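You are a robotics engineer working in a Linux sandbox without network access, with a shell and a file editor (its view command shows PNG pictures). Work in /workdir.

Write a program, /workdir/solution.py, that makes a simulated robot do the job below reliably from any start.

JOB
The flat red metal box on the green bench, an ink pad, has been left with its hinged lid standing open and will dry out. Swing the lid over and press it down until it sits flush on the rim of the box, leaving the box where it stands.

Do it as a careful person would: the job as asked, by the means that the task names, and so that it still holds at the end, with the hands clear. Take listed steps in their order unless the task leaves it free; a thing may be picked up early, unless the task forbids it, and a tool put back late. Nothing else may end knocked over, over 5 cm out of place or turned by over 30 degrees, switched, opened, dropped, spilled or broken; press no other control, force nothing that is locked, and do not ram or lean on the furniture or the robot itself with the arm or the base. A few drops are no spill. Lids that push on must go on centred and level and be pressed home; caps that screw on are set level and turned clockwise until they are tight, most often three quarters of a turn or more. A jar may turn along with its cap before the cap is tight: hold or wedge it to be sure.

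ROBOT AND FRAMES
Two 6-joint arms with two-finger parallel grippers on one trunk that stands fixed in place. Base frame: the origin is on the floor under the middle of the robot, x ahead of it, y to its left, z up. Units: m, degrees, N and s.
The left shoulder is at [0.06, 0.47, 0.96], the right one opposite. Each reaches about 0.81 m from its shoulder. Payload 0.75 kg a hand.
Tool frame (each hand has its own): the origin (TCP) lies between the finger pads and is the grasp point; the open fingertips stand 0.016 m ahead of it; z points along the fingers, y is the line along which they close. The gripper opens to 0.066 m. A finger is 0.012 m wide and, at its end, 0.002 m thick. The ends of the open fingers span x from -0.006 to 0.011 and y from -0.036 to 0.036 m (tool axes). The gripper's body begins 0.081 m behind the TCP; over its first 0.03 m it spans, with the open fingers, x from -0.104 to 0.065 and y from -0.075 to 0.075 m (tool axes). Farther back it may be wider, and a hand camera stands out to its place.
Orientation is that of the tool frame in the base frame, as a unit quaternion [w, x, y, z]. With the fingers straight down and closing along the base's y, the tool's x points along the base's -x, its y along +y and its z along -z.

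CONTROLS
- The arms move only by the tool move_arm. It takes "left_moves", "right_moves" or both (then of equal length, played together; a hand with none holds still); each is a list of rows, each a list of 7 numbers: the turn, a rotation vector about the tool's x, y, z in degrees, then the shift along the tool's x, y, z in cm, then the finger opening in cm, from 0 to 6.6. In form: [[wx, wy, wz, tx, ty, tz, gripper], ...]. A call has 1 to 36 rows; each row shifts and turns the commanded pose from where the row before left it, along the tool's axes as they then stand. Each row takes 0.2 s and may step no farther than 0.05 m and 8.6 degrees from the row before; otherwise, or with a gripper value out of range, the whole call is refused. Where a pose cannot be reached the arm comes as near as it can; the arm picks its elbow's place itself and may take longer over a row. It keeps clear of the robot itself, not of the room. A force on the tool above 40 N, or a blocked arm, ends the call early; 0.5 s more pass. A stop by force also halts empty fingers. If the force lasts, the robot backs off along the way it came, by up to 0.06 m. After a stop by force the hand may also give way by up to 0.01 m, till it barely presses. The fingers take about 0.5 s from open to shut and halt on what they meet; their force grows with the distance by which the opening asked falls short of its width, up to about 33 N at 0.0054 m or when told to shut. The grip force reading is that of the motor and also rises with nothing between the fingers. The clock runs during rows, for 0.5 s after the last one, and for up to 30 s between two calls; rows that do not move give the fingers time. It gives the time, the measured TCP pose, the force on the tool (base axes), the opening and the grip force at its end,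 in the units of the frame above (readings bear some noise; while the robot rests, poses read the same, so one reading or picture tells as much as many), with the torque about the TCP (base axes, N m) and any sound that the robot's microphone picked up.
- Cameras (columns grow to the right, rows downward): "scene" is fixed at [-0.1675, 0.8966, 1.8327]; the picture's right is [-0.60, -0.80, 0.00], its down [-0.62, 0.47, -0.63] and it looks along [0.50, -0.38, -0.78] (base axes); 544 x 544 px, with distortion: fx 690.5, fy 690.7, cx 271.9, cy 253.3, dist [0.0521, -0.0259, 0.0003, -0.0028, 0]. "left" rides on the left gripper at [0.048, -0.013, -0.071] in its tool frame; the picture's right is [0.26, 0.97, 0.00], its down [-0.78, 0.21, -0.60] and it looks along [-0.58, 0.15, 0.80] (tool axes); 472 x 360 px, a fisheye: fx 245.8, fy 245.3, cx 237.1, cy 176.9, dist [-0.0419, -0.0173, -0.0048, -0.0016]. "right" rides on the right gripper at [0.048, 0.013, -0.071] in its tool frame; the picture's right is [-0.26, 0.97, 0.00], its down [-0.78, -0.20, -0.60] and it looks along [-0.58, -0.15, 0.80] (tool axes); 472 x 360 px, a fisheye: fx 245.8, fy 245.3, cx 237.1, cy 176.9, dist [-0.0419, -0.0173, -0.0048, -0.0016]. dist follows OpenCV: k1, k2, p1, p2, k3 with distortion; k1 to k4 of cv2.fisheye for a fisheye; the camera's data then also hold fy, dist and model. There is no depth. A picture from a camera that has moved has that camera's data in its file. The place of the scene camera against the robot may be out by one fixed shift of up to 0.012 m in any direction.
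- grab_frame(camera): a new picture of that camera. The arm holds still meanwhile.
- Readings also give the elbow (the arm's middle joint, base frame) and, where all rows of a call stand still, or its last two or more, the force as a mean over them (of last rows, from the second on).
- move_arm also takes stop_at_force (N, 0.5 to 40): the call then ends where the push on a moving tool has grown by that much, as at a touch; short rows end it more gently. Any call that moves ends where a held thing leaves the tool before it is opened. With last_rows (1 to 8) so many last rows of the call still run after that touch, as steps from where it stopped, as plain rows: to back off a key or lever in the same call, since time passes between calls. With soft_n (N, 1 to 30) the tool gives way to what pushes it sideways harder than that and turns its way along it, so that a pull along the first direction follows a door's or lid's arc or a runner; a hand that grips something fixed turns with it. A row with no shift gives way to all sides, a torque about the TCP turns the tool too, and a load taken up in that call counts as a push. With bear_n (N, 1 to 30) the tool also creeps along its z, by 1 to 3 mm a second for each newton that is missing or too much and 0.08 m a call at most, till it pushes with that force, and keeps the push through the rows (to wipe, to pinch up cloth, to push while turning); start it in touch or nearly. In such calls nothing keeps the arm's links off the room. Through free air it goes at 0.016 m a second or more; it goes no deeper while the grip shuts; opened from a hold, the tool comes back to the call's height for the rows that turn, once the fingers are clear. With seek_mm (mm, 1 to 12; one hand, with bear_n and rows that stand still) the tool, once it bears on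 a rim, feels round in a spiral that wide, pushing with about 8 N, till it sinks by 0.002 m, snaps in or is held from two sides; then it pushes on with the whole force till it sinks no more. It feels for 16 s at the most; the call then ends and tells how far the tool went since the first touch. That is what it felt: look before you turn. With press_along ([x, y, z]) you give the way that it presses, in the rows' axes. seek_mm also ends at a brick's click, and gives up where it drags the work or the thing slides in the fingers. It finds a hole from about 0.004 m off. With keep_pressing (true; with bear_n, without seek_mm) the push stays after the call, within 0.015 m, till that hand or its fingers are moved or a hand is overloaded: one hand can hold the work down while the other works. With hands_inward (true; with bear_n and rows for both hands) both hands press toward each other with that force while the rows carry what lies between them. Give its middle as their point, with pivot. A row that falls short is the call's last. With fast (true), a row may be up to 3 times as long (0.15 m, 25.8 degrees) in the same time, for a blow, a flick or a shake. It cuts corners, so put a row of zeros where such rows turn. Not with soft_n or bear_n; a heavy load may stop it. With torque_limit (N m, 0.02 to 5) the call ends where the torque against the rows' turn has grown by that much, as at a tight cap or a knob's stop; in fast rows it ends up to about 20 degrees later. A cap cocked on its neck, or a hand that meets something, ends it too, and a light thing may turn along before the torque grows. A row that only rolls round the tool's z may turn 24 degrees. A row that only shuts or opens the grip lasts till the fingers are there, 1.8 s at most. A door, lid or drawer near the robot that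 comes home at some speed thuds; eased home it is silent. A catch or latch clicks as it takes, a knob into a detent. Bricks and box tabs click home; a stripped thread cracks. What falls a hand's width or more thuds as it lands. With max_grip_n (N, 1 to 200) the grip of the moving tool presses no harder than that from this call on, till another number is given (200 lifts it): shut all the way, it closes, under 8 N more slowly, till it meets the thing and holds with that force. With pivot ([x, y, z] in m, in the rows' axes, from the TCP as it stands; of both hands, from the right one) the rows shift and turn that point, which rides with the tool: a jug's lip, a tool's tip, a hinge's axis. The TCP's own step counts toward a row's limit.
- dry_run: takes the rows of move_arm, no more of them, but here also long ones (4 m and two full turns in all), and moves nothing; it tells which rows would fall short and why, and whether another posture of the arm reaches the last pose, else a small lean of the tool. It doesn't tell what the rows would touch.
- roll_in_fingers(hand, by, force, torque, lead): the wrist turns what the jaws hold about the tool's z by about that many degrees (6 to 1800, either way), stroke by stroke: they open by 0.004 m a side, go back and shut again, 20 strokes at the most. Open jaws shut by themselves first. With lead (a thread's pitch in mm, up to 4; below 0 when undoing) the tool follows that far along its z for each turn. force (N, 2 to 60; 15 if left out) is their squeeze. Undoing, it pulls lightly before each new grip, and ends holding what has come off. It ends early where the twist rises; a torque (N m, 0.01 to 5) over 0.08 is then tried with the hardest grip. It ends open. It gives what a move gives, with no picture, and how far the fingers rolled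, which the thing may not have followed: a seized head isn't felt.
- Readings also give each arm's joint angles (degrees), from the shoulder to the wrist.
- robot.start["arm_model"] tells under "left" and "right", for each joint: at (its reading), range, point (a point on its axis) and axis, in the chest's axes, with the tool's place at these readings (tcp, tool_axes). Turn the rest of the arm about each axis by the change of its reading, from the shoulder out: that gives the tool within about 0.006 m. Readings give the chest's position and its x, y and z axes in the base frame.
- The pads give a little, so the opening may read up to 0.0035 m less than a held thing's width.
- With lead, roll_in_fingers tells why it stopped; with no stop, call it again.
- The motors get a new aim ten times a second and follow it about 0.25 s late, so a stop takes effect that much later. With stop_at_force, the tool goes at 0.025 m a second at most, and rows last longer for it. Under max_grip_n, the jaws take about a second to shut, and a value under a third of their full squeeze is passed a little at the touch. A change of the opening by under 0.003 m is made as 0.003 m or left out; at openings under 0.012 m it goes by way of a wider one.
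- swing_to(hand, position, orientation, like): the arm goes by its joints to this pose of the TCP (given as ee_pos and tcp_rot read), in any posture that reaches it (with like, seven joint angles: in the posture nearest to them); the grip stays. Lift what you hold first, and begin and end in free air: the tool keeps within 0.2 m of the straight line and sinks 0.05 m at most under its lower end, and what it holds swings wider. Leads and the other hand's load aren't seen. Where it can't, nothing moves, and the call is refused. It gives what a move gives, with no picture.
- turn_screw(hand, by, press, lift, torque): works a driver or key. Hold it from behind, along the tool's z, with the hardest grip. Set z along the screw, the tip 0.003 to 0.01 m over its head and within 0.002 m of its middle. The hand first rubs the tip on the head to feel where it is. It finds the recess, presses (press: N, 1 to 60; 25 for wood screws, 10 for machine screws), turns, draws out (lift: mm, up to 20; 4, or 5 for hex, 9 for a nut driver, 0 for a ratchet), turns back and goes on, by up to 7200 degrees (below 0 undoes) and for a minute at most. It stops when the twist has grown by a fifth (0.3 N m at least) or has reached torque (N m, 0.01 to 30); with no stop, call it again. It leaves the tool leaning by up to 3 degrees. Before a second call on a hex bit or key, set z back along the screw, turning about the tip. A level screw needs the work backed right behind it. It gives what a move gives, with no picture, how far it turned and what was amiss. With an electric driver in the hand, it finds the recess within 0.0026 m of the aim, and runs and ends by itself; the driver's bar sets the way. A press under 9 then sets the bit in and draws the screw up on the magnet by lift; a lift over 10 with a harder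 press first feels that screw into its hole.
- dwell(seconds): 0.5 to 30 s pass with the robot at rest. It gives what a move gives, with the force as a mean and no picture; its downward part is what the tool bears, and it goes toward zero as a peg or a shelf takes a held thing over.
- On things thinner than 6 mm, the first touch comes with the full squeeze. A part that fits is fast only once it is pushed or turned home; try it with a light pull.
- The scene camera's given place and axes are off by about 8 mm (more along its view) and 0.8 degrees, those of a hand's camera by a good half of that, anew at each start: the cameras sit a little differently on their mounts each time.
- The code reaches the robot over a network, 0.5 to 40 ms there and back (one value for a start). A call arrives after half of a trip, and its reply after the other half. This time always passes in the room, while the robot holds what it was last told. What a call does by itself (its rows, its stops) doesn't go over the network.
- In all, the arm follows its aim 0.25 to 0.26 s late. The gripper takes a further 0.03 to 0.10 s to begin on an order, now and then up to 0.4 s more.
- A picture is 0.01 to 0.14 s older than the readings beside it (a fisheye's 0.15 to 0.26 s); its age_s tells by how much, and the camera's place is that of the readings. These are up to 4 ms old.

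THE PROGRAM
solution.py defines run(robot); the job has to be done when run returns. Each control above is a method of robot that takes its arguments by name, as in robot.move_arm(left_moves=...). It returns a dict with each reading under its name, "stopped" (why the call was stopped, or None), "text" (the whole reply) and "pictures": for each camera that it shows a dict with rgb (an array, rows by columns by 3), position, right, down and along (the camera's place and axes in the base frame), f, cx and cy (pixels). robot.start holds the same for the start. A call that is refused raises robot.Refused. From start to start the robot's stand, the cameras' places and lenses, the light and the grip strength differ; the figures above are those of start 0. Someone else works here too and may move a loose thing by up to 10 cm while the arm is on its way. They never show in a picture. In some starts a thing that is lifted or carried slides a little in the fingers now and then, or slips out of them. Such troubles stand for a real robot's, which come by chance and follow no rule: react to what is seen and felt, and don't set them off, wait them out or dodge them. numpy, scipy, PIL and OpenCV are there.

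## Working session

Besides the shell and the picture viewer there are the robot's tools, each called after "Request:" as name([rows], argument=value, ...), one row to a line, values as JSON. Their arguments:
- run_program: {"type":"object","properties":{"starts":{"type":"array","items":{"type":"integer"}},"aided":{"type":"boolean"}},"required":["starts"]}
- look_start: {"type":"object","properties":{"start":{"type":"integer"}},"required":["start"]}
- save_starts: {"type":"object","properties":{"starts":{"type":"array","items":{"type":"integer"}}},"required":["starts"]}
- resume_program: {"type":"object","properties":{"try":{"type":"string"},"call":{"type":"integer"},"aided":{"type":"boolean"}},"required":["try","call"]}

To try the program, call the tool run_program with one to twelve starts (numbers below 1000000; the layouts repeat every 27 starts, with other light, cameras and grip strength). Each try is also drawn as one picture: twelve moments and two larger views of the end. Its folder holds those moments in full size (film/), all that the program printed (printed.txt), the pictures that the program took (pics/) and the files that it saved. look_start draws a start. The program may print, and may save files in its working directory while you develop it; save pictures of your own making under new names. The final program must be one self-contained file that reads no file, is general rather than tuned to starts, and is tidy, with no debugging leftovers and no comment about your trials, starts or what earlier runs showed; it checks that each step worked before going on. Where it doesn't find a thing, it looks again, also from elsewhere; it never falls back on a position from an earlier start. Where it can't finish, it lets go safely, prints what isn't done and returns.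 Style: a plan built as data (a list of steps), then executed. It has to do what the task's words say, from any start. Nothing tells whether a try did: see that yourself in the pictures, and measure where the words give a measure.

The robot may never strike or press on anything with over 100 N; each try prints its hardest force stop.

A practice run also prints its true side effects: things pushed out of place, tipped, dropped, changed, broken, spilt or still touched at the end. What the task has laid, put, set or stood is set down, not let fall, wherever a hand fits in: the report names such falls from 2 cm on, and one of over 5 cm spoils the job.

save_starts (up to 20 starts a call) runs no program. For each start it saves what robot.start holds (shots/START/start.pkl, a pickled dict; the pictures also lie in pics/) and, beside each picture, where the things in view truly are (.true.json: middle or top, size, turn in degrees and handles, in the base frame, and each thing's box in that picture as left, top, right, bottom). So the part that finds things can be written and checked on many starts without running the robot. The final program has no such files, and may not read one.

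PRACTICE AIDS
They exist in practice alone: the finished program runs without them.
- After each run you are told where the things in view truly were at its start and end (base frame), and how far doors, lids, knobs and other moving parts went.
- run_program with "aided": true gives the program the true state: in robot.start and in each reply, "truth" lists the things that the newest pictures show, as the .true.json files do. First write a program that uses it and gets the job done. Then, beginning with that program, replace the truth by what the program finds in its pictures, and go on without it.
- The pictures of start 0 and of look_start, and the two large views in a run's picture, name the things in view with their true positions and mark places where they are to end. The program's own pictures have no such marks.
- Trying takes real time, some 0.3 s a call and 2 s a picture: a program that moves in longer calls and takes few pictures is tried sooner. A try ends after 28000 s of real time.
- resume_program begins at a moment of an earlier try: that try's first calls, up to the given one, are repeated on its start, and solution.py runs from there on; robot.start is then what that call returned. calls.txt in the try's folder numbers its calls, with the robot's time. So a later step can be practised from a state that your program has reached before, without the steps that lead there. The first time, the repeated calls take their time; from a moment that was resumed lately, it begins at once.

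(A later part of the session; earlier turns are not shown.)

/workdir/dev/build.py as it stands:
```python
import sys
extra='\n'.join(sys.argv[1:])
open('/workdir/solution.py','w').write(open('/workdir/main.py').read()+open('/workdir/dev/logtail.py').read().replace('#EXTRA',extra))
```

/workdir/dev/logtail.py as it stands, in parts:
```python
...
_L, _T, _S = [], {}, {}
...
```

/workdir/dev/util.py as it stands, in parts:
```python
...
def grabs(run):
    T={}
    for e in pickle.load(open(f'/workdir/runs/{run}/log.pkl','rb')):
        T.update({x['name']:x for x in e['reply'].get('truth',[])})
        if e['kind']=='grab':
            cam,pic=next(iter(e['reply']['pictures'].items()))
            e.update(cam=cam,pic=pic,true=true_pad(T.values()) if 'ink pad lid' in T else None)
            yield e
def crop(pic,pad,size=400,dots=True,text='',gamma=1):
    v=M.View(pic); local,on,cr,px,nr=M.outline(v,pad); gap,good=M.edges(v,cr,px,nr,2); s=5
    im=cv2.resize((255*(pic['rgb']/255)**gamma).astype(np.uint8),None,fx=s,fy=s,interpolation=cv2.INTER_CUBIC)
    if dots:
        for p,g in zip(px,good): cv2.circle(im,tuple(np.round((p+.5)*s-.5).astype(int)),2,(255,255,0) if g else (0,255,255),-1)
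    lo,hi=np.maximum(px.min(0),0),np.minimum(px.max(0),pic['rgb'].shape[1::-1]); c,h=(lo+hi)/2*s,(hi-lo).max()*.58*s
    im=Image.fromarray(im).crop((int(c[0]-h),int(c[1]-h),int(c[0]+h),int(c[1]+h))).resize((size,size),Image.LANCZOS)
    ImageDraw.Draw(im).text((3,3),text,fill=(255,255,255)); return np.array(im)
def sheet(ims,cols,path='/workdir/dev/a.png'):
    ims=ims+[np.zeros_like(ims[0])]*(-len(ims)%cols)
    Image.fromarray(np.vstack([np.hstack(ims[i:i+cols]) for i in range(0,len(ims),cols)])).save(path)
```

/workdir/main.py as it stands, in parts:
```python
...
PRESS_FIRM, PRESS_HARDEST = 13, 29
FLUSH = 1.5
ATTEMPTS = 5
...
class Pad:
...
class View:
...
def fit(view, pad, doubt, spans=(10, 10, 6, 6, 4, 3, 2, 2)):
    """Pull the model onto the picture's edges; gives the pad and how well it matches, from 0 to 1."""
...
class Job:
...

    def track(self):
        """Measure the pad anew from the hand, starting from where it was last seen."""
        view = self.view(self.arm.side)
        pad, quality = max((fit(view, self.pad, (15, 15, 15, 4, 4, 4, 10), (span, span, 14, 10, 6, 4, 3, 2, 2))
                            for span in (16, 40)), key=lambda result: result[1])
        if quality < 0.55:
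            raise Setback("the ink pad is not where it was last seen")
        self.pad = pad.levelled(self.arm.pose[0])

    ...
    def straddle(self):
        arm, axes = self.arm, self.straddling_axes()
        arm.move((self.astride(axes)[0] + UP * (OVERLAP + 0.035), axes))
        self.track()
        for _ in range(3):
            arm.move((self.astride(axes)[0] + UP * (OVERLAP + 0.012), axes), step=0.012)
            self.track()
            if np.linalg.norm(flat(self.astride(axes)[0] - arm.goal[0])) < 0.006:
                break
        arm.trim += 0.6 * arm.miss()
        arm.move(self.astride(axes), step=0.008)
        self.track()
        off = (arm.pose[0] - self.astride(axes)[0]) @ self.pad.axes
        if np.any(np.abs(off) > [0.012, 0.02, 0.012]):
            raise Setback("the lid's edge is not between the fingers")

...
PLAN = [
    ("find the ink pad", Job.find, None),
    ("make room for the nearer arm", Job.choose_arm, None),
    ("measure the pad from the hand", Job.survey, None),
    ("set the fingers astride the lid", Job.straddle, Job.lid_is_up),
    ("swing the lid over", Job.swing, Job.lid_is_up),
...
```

View /workdir/dev/a.png

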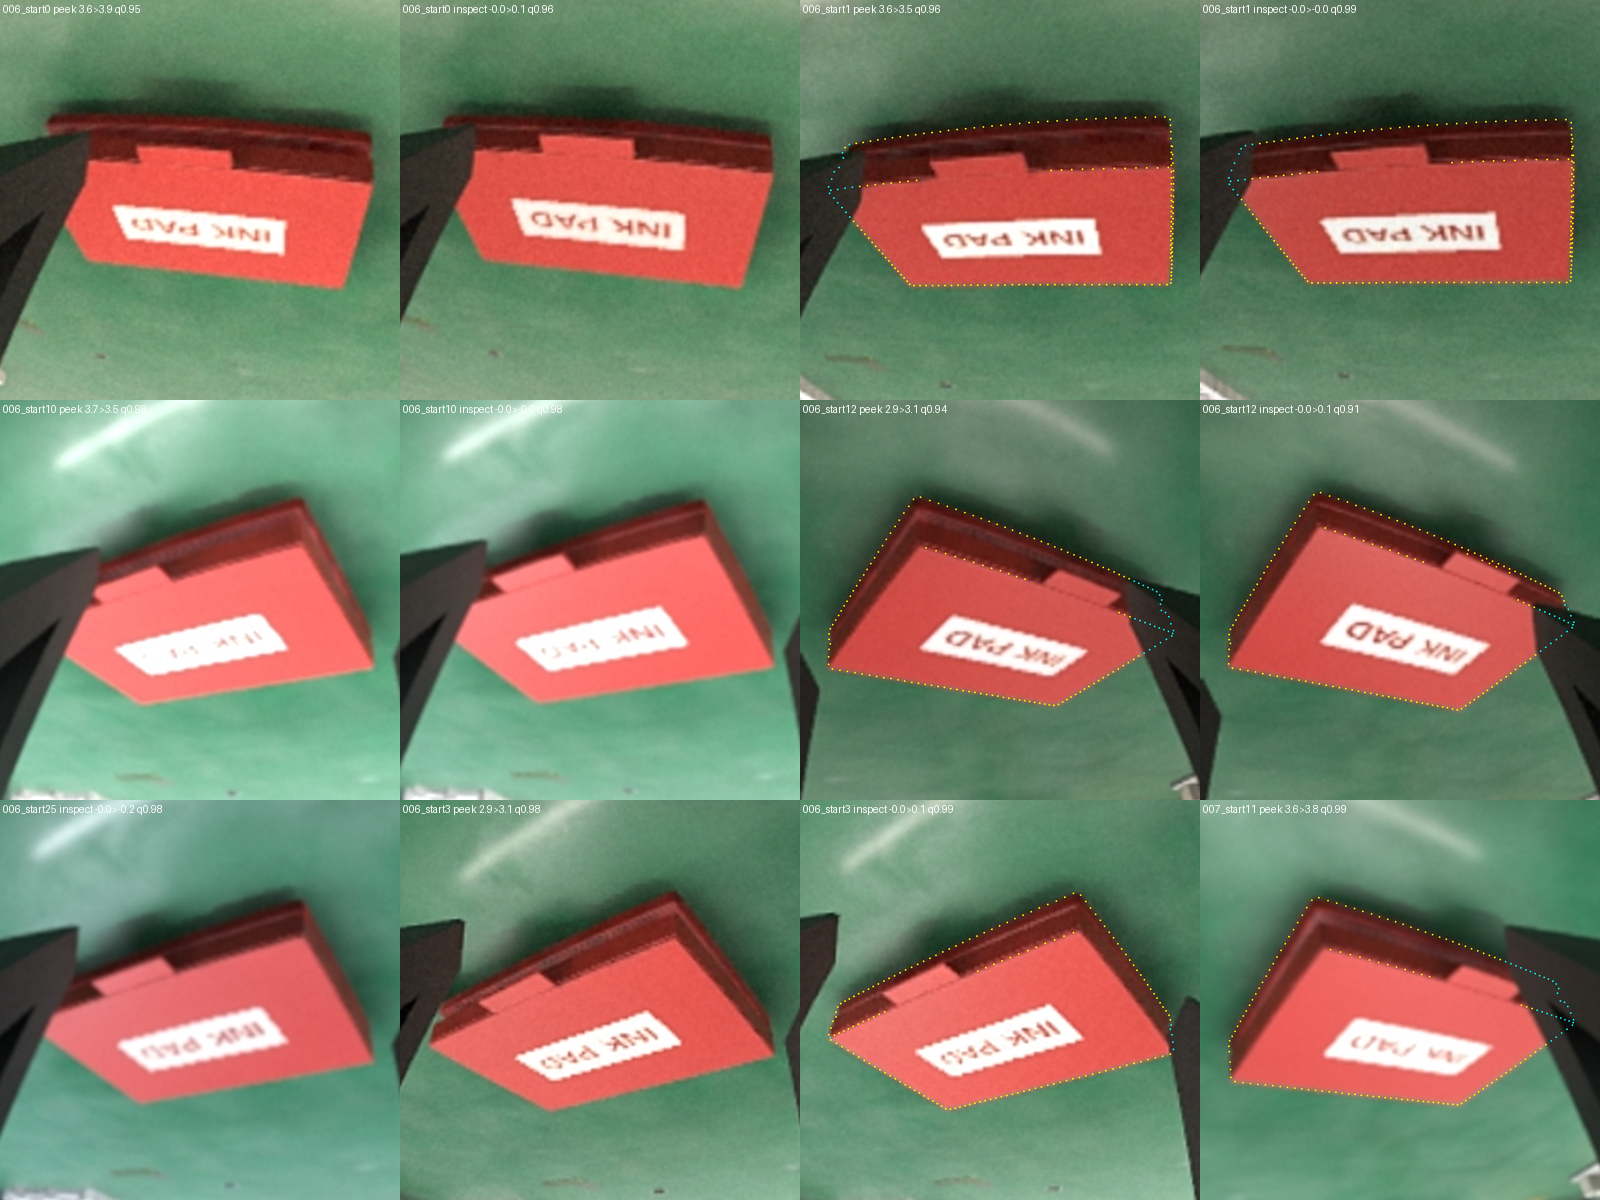

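```bash
cd /workdir && python3 - <<'E'
s=open('main.py').read()
def rep(a,b):
    global s
    assert s.count(a)==1,a
    s=s.replace(a,b)
rep("FLUSH = 1.5","FLUSH = 1.2")
rep("13, 29","13, 34")
rep("def track(self):","def track(self, lid_doubt=10):")
rep("(15, 15, 15, 4, 4, 4, 10)","(15, 15, 15, 4, 4, 4, lid_doubt)")
rep("""0.055))
        self.track()""","""0.055))
        self.track(lid_doubt=0.2)""")
open('main.py','w').write(s)
E
cat > dev/fault1.py <<'E'
_press = Job.press
def press(job):
    global PRESS_FIRM, PRESS_HARDEST
    keep = PRESS_FIRM, PRESS_HARDEST
    if not _S.get('did'): PRESS_FIRM = PRESS_HARDEST = 60
    _S['did'] = 1
    try: _press(job)
    finally: PRESS_FIRM, PRESS_HARDEST = keep
PLAN[5] = (PLAN[5][0], press, None)
def shove(job):
    if not _S.get('did'): job.pad = Pad(job.pad.hinge + [0.07, 0.07, 0], job.pad.axes, job.pad.angle)
PLAN.insert(2, ('shove', shove, None))
E
python3 dev/build.py "$(cat dev/fault1.py)" && python3 -c "import solution"
```

```text
(no output)
```

Request:
run_program(starts=[17,0], aided=true)

```text
start 17: the program ran to its end; ended at 67 s after 47 calls; force stops 1, the hardest at 45 N; side effects: none; picture: runs/008_start17/film.png
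truly, at the start (base frame, m): ink pad lid middle [0.535, -0.097, 0.803], turned to 110.4 degrees (shut 0.0, open 120.0); ink pad middle [0.475, -0.092, 0.765], turned -95.0 degrees; tape strip middle [0.633, -0.28, 0.76], turned -96.0 degrees; torn foam tray middle [0.713, -0.442, 0.767], turned -99.0 degrees; auto-feed screwdriver middle [0.551, -0.601, 0.782], turned -145.0 degrees; screwdriver trigger middle [0.505, -0.649, 0.803], turned to -0.0 degrees (shut 0.0, open 3.0)
truly, at the end (base frame, m): ink pad lid middle [0.475, -0.09, 0.775], turned to -0.0 degrees (shut 0.0, open 120.0); ink pad middle [0.476, -0.091, 0.765], turned -95.0 degrees; tape strip middle [0.633, -0.28, 0.76], turned -96.0 degrees
truly, parts that move: ink pad lid turns from 0 (shut) to 120 (open) degrees: 110.4 at the start, -0 to 110.4 on the way, -0 at the end; screwdriver trigger turns from 0 (shut) to 3 (open) degrees: -0 at the start, -0 to -0 on the way, -0 at the end
Could not press the lid home: the right arm was stopped: stopped in row 3 (right hand): the force on the tool passed its limit at 45 N (the readings are from after the stop); the commanded pose is now the measured one.
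The lid is shut and sits flush.
maxF 36 press heard [('press', 'click', 17.2)]

start 0: the program ran to its end; ended at 73 s after 50 calls; force stops 1, the hardest at 40 N; side effects: none; picture: runs/008_start0/film.png
truly, at the start (base frame, m): ink pad lid middle [0.58, 0.736, 0.803], turned to 110.4 degrees (shut 0.0, open 120.0); ink pad middle [0.535, 0.697, 0.765], turned -49.0 degrees
truly, at the end (base frame, m): ink pad lid middle [0.535, 0.697, 0.775], turned to -0.0 degrees (shut 0.0, open 120.0); ink pad middle [0.535, 0.697, 0.765], turned -49.0 degrees; tape strip middle [0.779, 0.68, 0.76], turned -50.0 degrees; round sticker middle [0.772, 0.758, 0.76], turned 21.0 degrees
truly, parts that move: ink pad lid turns from 0 (shut) to 120 (open) degrees: 110.4 at the start, -0 to 110.4 on the way, -0 at the end
Could not press the lid home: the left arm was stopped: stopped in row 3 (left hand): the force on the tool passed its limit at 40 N (the readings are from after the stop); the commanded pose is now the measured one.
The lid is shut and sits flush.
maxF 36 press heard [('press', 'click', 15.2)]
```

```bash
cd /workdir && cut -c1-175 runs/008_start17/log.txt; grep -A45 -e '-- press' runs/008_start0/log.txt | cut -c1-150 | sed -n 9,40p
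```

```text
-- find
  SEEN search scene q0.88 angle 109.3 hinge [497. -99. 768.] tilt [0.7 0.4] head -5.0 | true 110.4 d(u,v,z) [-16.8  -5.    0.1] dyaw 0.2
-- choose_arm
  l t3.7 err [-1.7  2.3  9.1] sl 2.1 F [7.8, -11.5, 7.8] q [ 53 -13 105   0  86   0] lid 110.4 [0.514, -0.096, 0.768] 0  
-- shove
-- survey
  r t6.4 err [-3.2 -3.8 -1.7] sl -0.4 F [-14.8, -14.2, -0.6] q [44 36 65  0 65  0] lid 110.4 [0.514, -0.096, 0.768] 0  
  SEEN search right q0.86 angle 110.4 hinge [512. -95. 771.] tilt [ 0.8 -0.1] head -4.3 | true 110.4 d(u,v,z) [-2.   1.1  3. ] dyaw 0.9
  r t8.8 err [1.7 2.9 6.6] sl 2.1 F [15.5, 13.5, -1.4] q [43 29 74  0 76  0] lid 110.4 [0.514, -0.096, 0.768] 0  
  SEEN search right q0.82 angle 111.4 hinge [509. -93. 769.] tilt [ 0.5 -1. ] head -4.8 | true 110.4 d(u,v,z) [-5.4  2.7  1.3] dyaw 0.3
-- straddle
  r t12.2 err [-2.4 -0.7 -2.4] sl -0.4 F [-19.4, -12.3, -1.3] q [ 36  42  60   9  62 -52] lid 110.4 [0.514, -0.096, 0.768] 0  
  SEEN track right q0.94 angle 110.8 hinge [512. -96. 771.] tilt [ 0.4 -0.5] head -4.5 | true 110.4 d(u,v,z) [-1.8  0.2  2.9] dyaw 0.6
  r t13.6 err [0.4 0.8 2.6] sl -0.4 F [2.2, 2.1, 5.5] q [ 35  44  60  10  60 -53] lid 110.4 [0.514, -0.096, 0.768] 0  
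  SEEN track right q0.97 angle 111.2 hinge [511. -96. 771.] tilt [ 0.4 -0.9] head -4.6 | true 110.4 d(u,v,z) [-2.6 -0.1  3.2] dyaw 0.5
  r t15.9 err [0.2 0.7 1.9] sl -0.4 F [3.2, 4.0, 6.0] q [ 35  47  64  11  53 -54] lid 110.4 [0.514, -0.096, 0.768] 0  
  SEEN track right q0.89 angle 110.4 hinge [513. -96. 771.] tilt [ 0.6 -0.4] head -4.7 | true 110.4 d(u,v,z) [-1.3 -0.3  3.4] dyaw 0.5
-- swing
  r t19.7 err [ 2.9 -0.8  2.6] sl 2.1 F [17.4, 13.1, -3.8] q [ 39  37  79  10  47 -51] lid 78.3 [0.514, -0.096, 0.768] 0  
  SEEN track right q0.75 angle 78.8 hinge [513. -95. 771.] tilt [ 0.5 -0.5] head -4.8 | true 78.3 d(u,v,z) [-1.5  0.4  2.8] dyaw 0.4
  r t23.0 err [2.7 0.2 4.3] sl 2.1 F [11.7, 10.3, -4.8] q [ 45  31  93   9  38 -46] lid 3.6 [0.514, -0.096, 0.768] 0  
  r t24.7 err [-0.2 -2.1  2.2] sl 2.1 F [1.1, 0.0, -8.9] q [ 45  26  91   8  45 -44] lid 3.6 [0.514, -0.096, 0.768] 0  
  r t27.5 err [-2.4  0.4 -0.7] sl -0.4 F [-12.9, -10.9, -2.5] q [43 29 75  0 76  0] lid 3.6 [0.514, -0.096, 0.768] 0  
  SEEN search right q0.98 angle 4.4 hinge [510. -94. 769.] tilt [ 1.  -0.8] head -4.5 | true 3.6 d(u,v,z) [-4.6  1.6  1.3] dyaw 0.7
-- press
  r t29.7 err [ 0.9 -3.5 -1.2] sl -0.4 F [-15.1, -14.4, 1.8] q [44 44 63  0 72  0] lid 3.6 [0.514, -0.096, 0.768] 0  
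  SEEN track right q0.95 angle 4.4 hinge [512. -94. 770.] tilt [ 1.1 -0.1] head -4.3 | true 3.6 d(u,v,z) [-2.2  2.   2.3] dyaw 0.9
  r t30.9 err [ 0.9 -1.1 -1.2] sl -0.4 F [-16.6, -16.0, -0.9] q [44 44 61  0 73  0] lid 3.6 [0.514, -0.096, 0.768] 0  
  r t32.8 err [1.4 0.1 3.8] sl -0.4 F [2.7, 3.1, 5.8] q [44 47 64  0 68  0] lid 3.6 [0.514, -0.096, 0.768] 0  
  r t35.2 err [2.1 0.5 1.8] sl -0.4 F [5.1, 3.3, 7.3] q [44 48 64  0 65  0] lid 2.4 [0.514, -0.096, 0.768] 0  
  r t36.3 err [2.1 0.5 5.4] sl -0.4 F [-2.3, -2.1, 10.6] q [44 48 64  0 65  0] lid 2.1 [0.514, -0.095, 0.768] 0  
  r t37.4 err [2.  0.3 8.2] sl -0.4 F [1.5, 0.1, 14.1] q [44 48 65  0 64  0] lid 1.2 [0.514, -0.095, 0.768] 0  
  r t38.5 err [ 1.9  0.6 10.7] sl -0.4 F [-4.3, -4.1, 17.2] q [44 49 65  0 64  0] lid -0.0 [0.514, -0.095, 0.768] 0 click 
  r t39.6 err [ 2.1  0.8 14.7] sl -0.4 F [-5.4, -6.7, 21.7] q [44 49 65  0 64  0] lid -0.0 [0.514, -0.095, 0.768] 0  
  r t40.8 err [ 2.4  1.  18.6] sl -0.4 F [-0.4, -1.6, 28.3] q [44 49 65  0 64  0] lid -0.0 [0.514, -0.095, 0.768] 0  
  r t41.9 err [ 2.6  1.1 22.5] sl -0.4 F [-7.0, -6.6, 29.2] q [44 49 65  0 64  0] lid -0.0 [0.515, -0.095, 0.768] 0  
  r t43.0 err [ 2.9  1.3 26.4] sl -0.4 F [-4.2, -3.0, 35.7] q [44 49 65  0 64  0] lid -0.0 [0.515, -0.094, 0.768] 0  
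  r t44.0 err [ 4.1  2.4 31.1] sl -0.4 F [12.2, 11.6, 1.6] q [44 48 65  0 63  0] lid -0.0 [0.515, -0.094, 0.768] 0  stopped in row 3 (right hand): the force on the tool passed
Could not press the lid home: the right arm was stopped: stopped in row 3 (right hand): the force on the tool passed its limit at 45 N (the readings are from after the stop); 
  r t47.2 err [-1.2 -1.8  3.2] sl 2.1 F [-1.8, -1.6, -8.0] q [44 40 52  0 85  0] lid -0.0 [0.515, -0.094, 0.768] 0  
-- find
  SEEN search scene q0.91 angle -1.3 hinge [498. -98. 766.] tilt [0.9 3.2] head -5.1 | true -0.0 d(u,v,z) [-16.3  -6.   -1.6] dyaw 0.0
-- choose_arm
-- shove
-- survey
  r t49.4 err [-1.8  0.6  9. ] sl 2.1 F [14.4, 13.7, 0.0] q [43 26 80  0 73  0] lid -0.0 [0.515, -0.094, 0.768] 0  
  SEEN search right q0.97 angle 1.1 hinge [510. -90. 770.] tilt [ 0.1 -1. ] head -4.8 | true -0.0 d(u,v,z) [-5.6  3.2  1.8] dyaw 0.4
-- press
  r t52.0 err [-2.2 -4.3  0.6] sl -0.4 F [-14.2, -14.5, 1.0] q [44 44 63  0 72  0] lid -0.0 [0.515, -0.094, 0.768] 0  
  SEEN track right q0.83 angle 1.1 hinge [512. -93. 770.] tilt [ 1.  -0.8] head -4.4 | true -0.0 d(u,v,z) [-2.9  1.1  1.9] dyaw 0.8
  r t53.3 err [-2.8 -0.4  1.2] sl -0.4 F [-14.1, -14.0, -1.1] q [44 44 62  0 72  0] lid -0.0 [0.515, -0.094, 0.768] 0  
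  r t55.2 err [-0.3  1.6  6.3] sl -0.4 F [3.0, 3.4, 5.3] q [44 47 64  0 67  0] lid -0.0 [0.515, -0.094, 0.768] 0  
  r t57.5 err [-0.6  0.2 -0.4] sl -0.4 F [0.7, 0.7, 4.4] q [44 49 65  0 65  0] lid -0.0 [0.515, -0.094, 0.768] 0  
  r t58.6 err [0.1 1.1 3.5] sl -0.4 F [1.3, 1.9, 8.7] q [44 49 65  0 64  0] lid -0.0 [0.515, -0.094, 0.768] 0  
  r t59.8 err [0.2 1.2 7.3] sl -0.4 F [4.1, 4.4, 13.4] q [44 49 65  0 64  0] lid -0.0 [0.515, -0.094, 0.768] 0  
  r t61.5 err [-1.4 -1.4 -1.4] sl 2.1 F [1.8, 1.8, -7.8] q [44 47 65  0 65  0] lid -0.0 [0.515, -0.094, 0.768] 0  
  r t63.0 err [-1.9 -2.1  3. ] sl 2.1 F [-0.9, -0.3, -8.9] q [44 44 64  0 70  0] lid -0.0 [0.515, -0.094, 0.768] 0  
-- inspect
  r t64.7 err [0.9 3.  9.8] sl 2.1 F [11.1, 10.6, -5.4] q [ 43  22 110   0  23   0] lid -0.0 [0.515, -0.094, 0.768] 0  
  SEEN track right q0.98 angle -0.1 hinge [514. -94. 771.] tilt [ 0.4 -0.2] head -4.9 | true -0.0 d(u,v,z) [-1.3 -0.1  2.7] dyaw 0.3
  r t67.2 err [-2.6 -1.6  6. ] sl 2.1 F [-1.6, 0.1, -9.2] q [ 43  11 104   0  40   0] lid -0.0 [0.515, -0.094, 0.768] 0  
The lid is shut and sits flush.
  l t39.6 err [ 1.5 -0.   8.4] sl -0.4 F [-3.1, -1.3, 15.2] q [-25  41  80   0  59   0] lid -0.0 [0.564, 0.722, 0.768] 0 click 
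  l t40.8 err [ 2.   0.4 12.4] sl -0.4 F [-6.7, -4.2, 19.0] q [-25  41  80   0  59   0] lid -0.0 [0.564, 0.722, 0.768] 0  
  l t41.9 err [ 3.4  1.  16. ] sl -0.4 F [-6.5, -2.3, 22.0] q [-25  41  80   0  58   0] lid -0.0 [0.564, 0.722, 0.768] 0  
  l t43.0 err [ 4.3  1.2 20.3] sl -0.4 F [-9.9, -3.5, 24.8] q [-25  41  80   0  58   0] lid -0.0 [0.564, 0.722, 0.768] 0  
  l t44.2 err [ 5.7  2.  24.3] sl -0.4 F [-5.2, -1.5, 28.7] q [-25  41  80   0  58   0] lid -0.0 [0.565, 0.722, 0.768] 0  
  l t45.3 err [ 7.1  2.7 28.2] sl -0.4 F [-7.9, -4.0, 30.9] q [-25  41  80   0  57   0] lid -0.0 [0.565, 0.722, 0.768] 0  
  l t46.5 err [ 8.7  3.3 32.1] sl -0.4 F [-9.4, -3.2, 35.0] q [-25  41  80   0  57   0] lid -0.0 [0.565, 0.722, 0.768] 0  
  l t47.5 err [ 9.8  2.2 37.1] sl -0.4 F [-5.0, -2.1, 1.7] q [-25  41  80   0  56   0] lid -0.0 [0.565, 0.723, 0.768] 0  stopped in row 3 (left hand):
Could not press the lid home: the left arm was stopped: stopped in row 3 (left hand): the force on the tool passed its limit at 40 N (the readings are
  l t50.6 err [-2.1  0.   0.4] sl 2.1 F [-1.1, -1.9, -9.5] q [-25  30  69   0  78   0] lid -0.0 [0.565, 0.723, 0.768] 0  
-- find
  SEEN search scene q0.97 angle -3.2 hinge [568. 740. 793.] tilt [-1.8  0.1] head 41.2 | true -0.0 d(u,v,z) [12.9 11.  24.6] dyaw 0.7
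-- choose_arm
-- shove
-- survey
  l t52.6 err [ 0.5 -0.1  6.4] sl 2.1 F [20.7, 10.6, 0.4] q [-27  23  80   0  76   0] lid -0.0 [0.565, 0.723, 0.768] 0  
  SEEN search left q0.94 angle -2.5 hinge [566. 725. 779.] tilt [1.1 4.6] head 42.5 | true -0.0 d(u,v,z) [ 1.9  1.4 10.5] dyaw 1.9
-- press
  l t55.2 err [-2.5  0.8  1. ] sl -0.4 F [-19.5, -7.9, 1.6] q [-25  37  74   0  70   0] lid -0.0 [0.565, 0.723, 0.768] 0  
  SEEN track left q0.90 angle -2.5 hinge [561. 721. 775.] tilt [1.3 3.1] head 41.8 | true -0.0 d(u,v,z) [-4.   0.9  6.7] dyaw 1.2
  l t56.7 err [2.4 3.2 5.7] sl 2.1 F [21.5, 9.9, -3.0] q [-25  36  75   0  68   0] lid -0.0 [0.565, 0.723, 0.768] 0  
  l t58.8 err [1.6 3.2 4.7] sl -0.4 F [4.1, 3.6, 5.4] q [-25  39  78   0  62   0] lid -0.0 [0.565, 0.723, 0.768] 0  
  l t61.0 err [1.5 0.4 2.2] sl -0.4 F [4.4, 2.4, 5.0] q [-25  41  79   0  60   0] lid -0.0 [0.565, 0.723, 0.768] 0  
  l t62.1 err [1.4 0.4 2.1] sl -0.4 F [4.0, 1.6, 5.5] q [-25  41  79   0  60   0] lid -0.0 [0.565, 0.723, 0.768] 0  
  l t63.2 err [0.9 0.1 2.2] sl -0.4 F [6.1, 2.7, 7.5] q [-25  41  79   0  59   0] lid -0.0 [0.565, 0.723, 0.768] 0  
  l t64.4 err [1.9 0.7 6.4] sl -0.4 F [1.8, 1.3, 10.1] q [-25  41  79   0  59   0] lid -0.0 [0.565, 0.723, 0.768] 0  
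  l t65.5 err [ 2.7  0.9 10.1] sl -0.4 F [0.1, 0.6, 15.6] q [-25  41  79   0  58   0] lid -0.0 [0.565, 0.723, 0.768] 0  
  l t67.5 err [-0.1 -1.  -1.1] sl 2.1 F [11.6, 5.1, -8.1] q [-25  40  79   0  61   0] lid -0.0 [0.565, 0.723, 0.768] 0  
  l t69.0 err [-1.9 -0.6 -0.2] sl 2.1 F [-1.8, -2.2, -9.8] q [-25  36  77   0  66   0] lid -0.0 [0.565, 0.723, 0.768] 0  
-- inspect
  l t71.0 err [2.5 3.  7.3] sl 2.1 F [16.0, 6.8, -5.9] q [-26  16 119   1  19  -1] lid -0.0 [0.565, 0.723, 0.768] 0  
  SEEN track left q0.95 angle 0.3 hinge [562. 712. 768.] tilt [0.7 0.5] head 40.1 | true -0.0 d(u,v,z) [-9.8 -6.3  0.3] dyaw -0.4
```

```bash
cd /workdir/dev && cat > t_q.py <<'E'
from util import *
import glob,os,sys,collections
Q=collections.defaultdict(list)
for r in [os.path.basename(r) for p in sys.argv[1:] for r in sorted(glob.glob('/workdir/runs/'+p))]:
    for e in grabs(r):
        if e.get('pad'):
            v=M.View(e['pic']); p=M.Pad(*e['prior']) if e['name']=='track' else M.Pad(*e['pad'])
            pad,q=max((M.fit(v,p,(15,15,15,4,4,4,10),(s,s,14,10,6,4,3,2,2)) for s in (16,40)),key=lambda x:x[1]) if e['name']=='track' else M.fit(v,p,(15,15,15,4,4,4,10),(3,2,2))
            Q[e['step'],e['name']].append((q,r,e['pic'],pad))
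ims=[]
for k,v in Q.items():
    v.sort(key=lambda x:x[0]); print(k,len(v),[round(float(x[0]),2) for x in v[:10]])
    ims+=[crop(x[2],x[3],400,True,f'{x[1]} {k} {x[0]:.2f}') for x in v[:4 if k==('swing','track') else 2 if k[0] in('straddle','find') else 1]]
sheet(ims,4)
E
python3 t_q.py '00[678]_*'
```

```text
('find', 'search') 22 [0.7, 0.74, 0.8, 0.8, 0.8, 0.88, 0.9, 0.94, 0.97, 0.98]
('survey', 'search') 24 [0.76, 0.77, 0.79, 0.8, 0.81, 0.81, 0.81, 0.81, 0.81, 0.81]
('straddle', 'track') 60 [0.76, 0.79, 0.79, 0.83, 0.85, 0.85, 0.87, 0.87, 0.87, 0.88]
('swing', 'track') 20 [0.74, 0.75, 0.75, 0.76, 0.77, 0.77, 0.77, 0.77, 0.77, 0.77]
('swing', 'search') 20 [0.91, 0.91, 0.91, 0.91, 0.93, 0.94, 0.94, 0.95, 0.95, 0.95]
('peek', 'track') 17 [0.87, 0.94, 0.94, 0.95, 0.96, 0.97, 0.98, 0.98, 0.99, 0.99]
('press', 'track') 22 [0.85, 0.85, 0.87, 0.88, 0.89, 0.91, 0.93, 0.93, 0.93, 0.93]
('inspect', 'track') 20 [0.91, 0.92, 0.94, 0.95, 0.96, 0.96, 0.97, 0.97, 0.97, 0.98]
```

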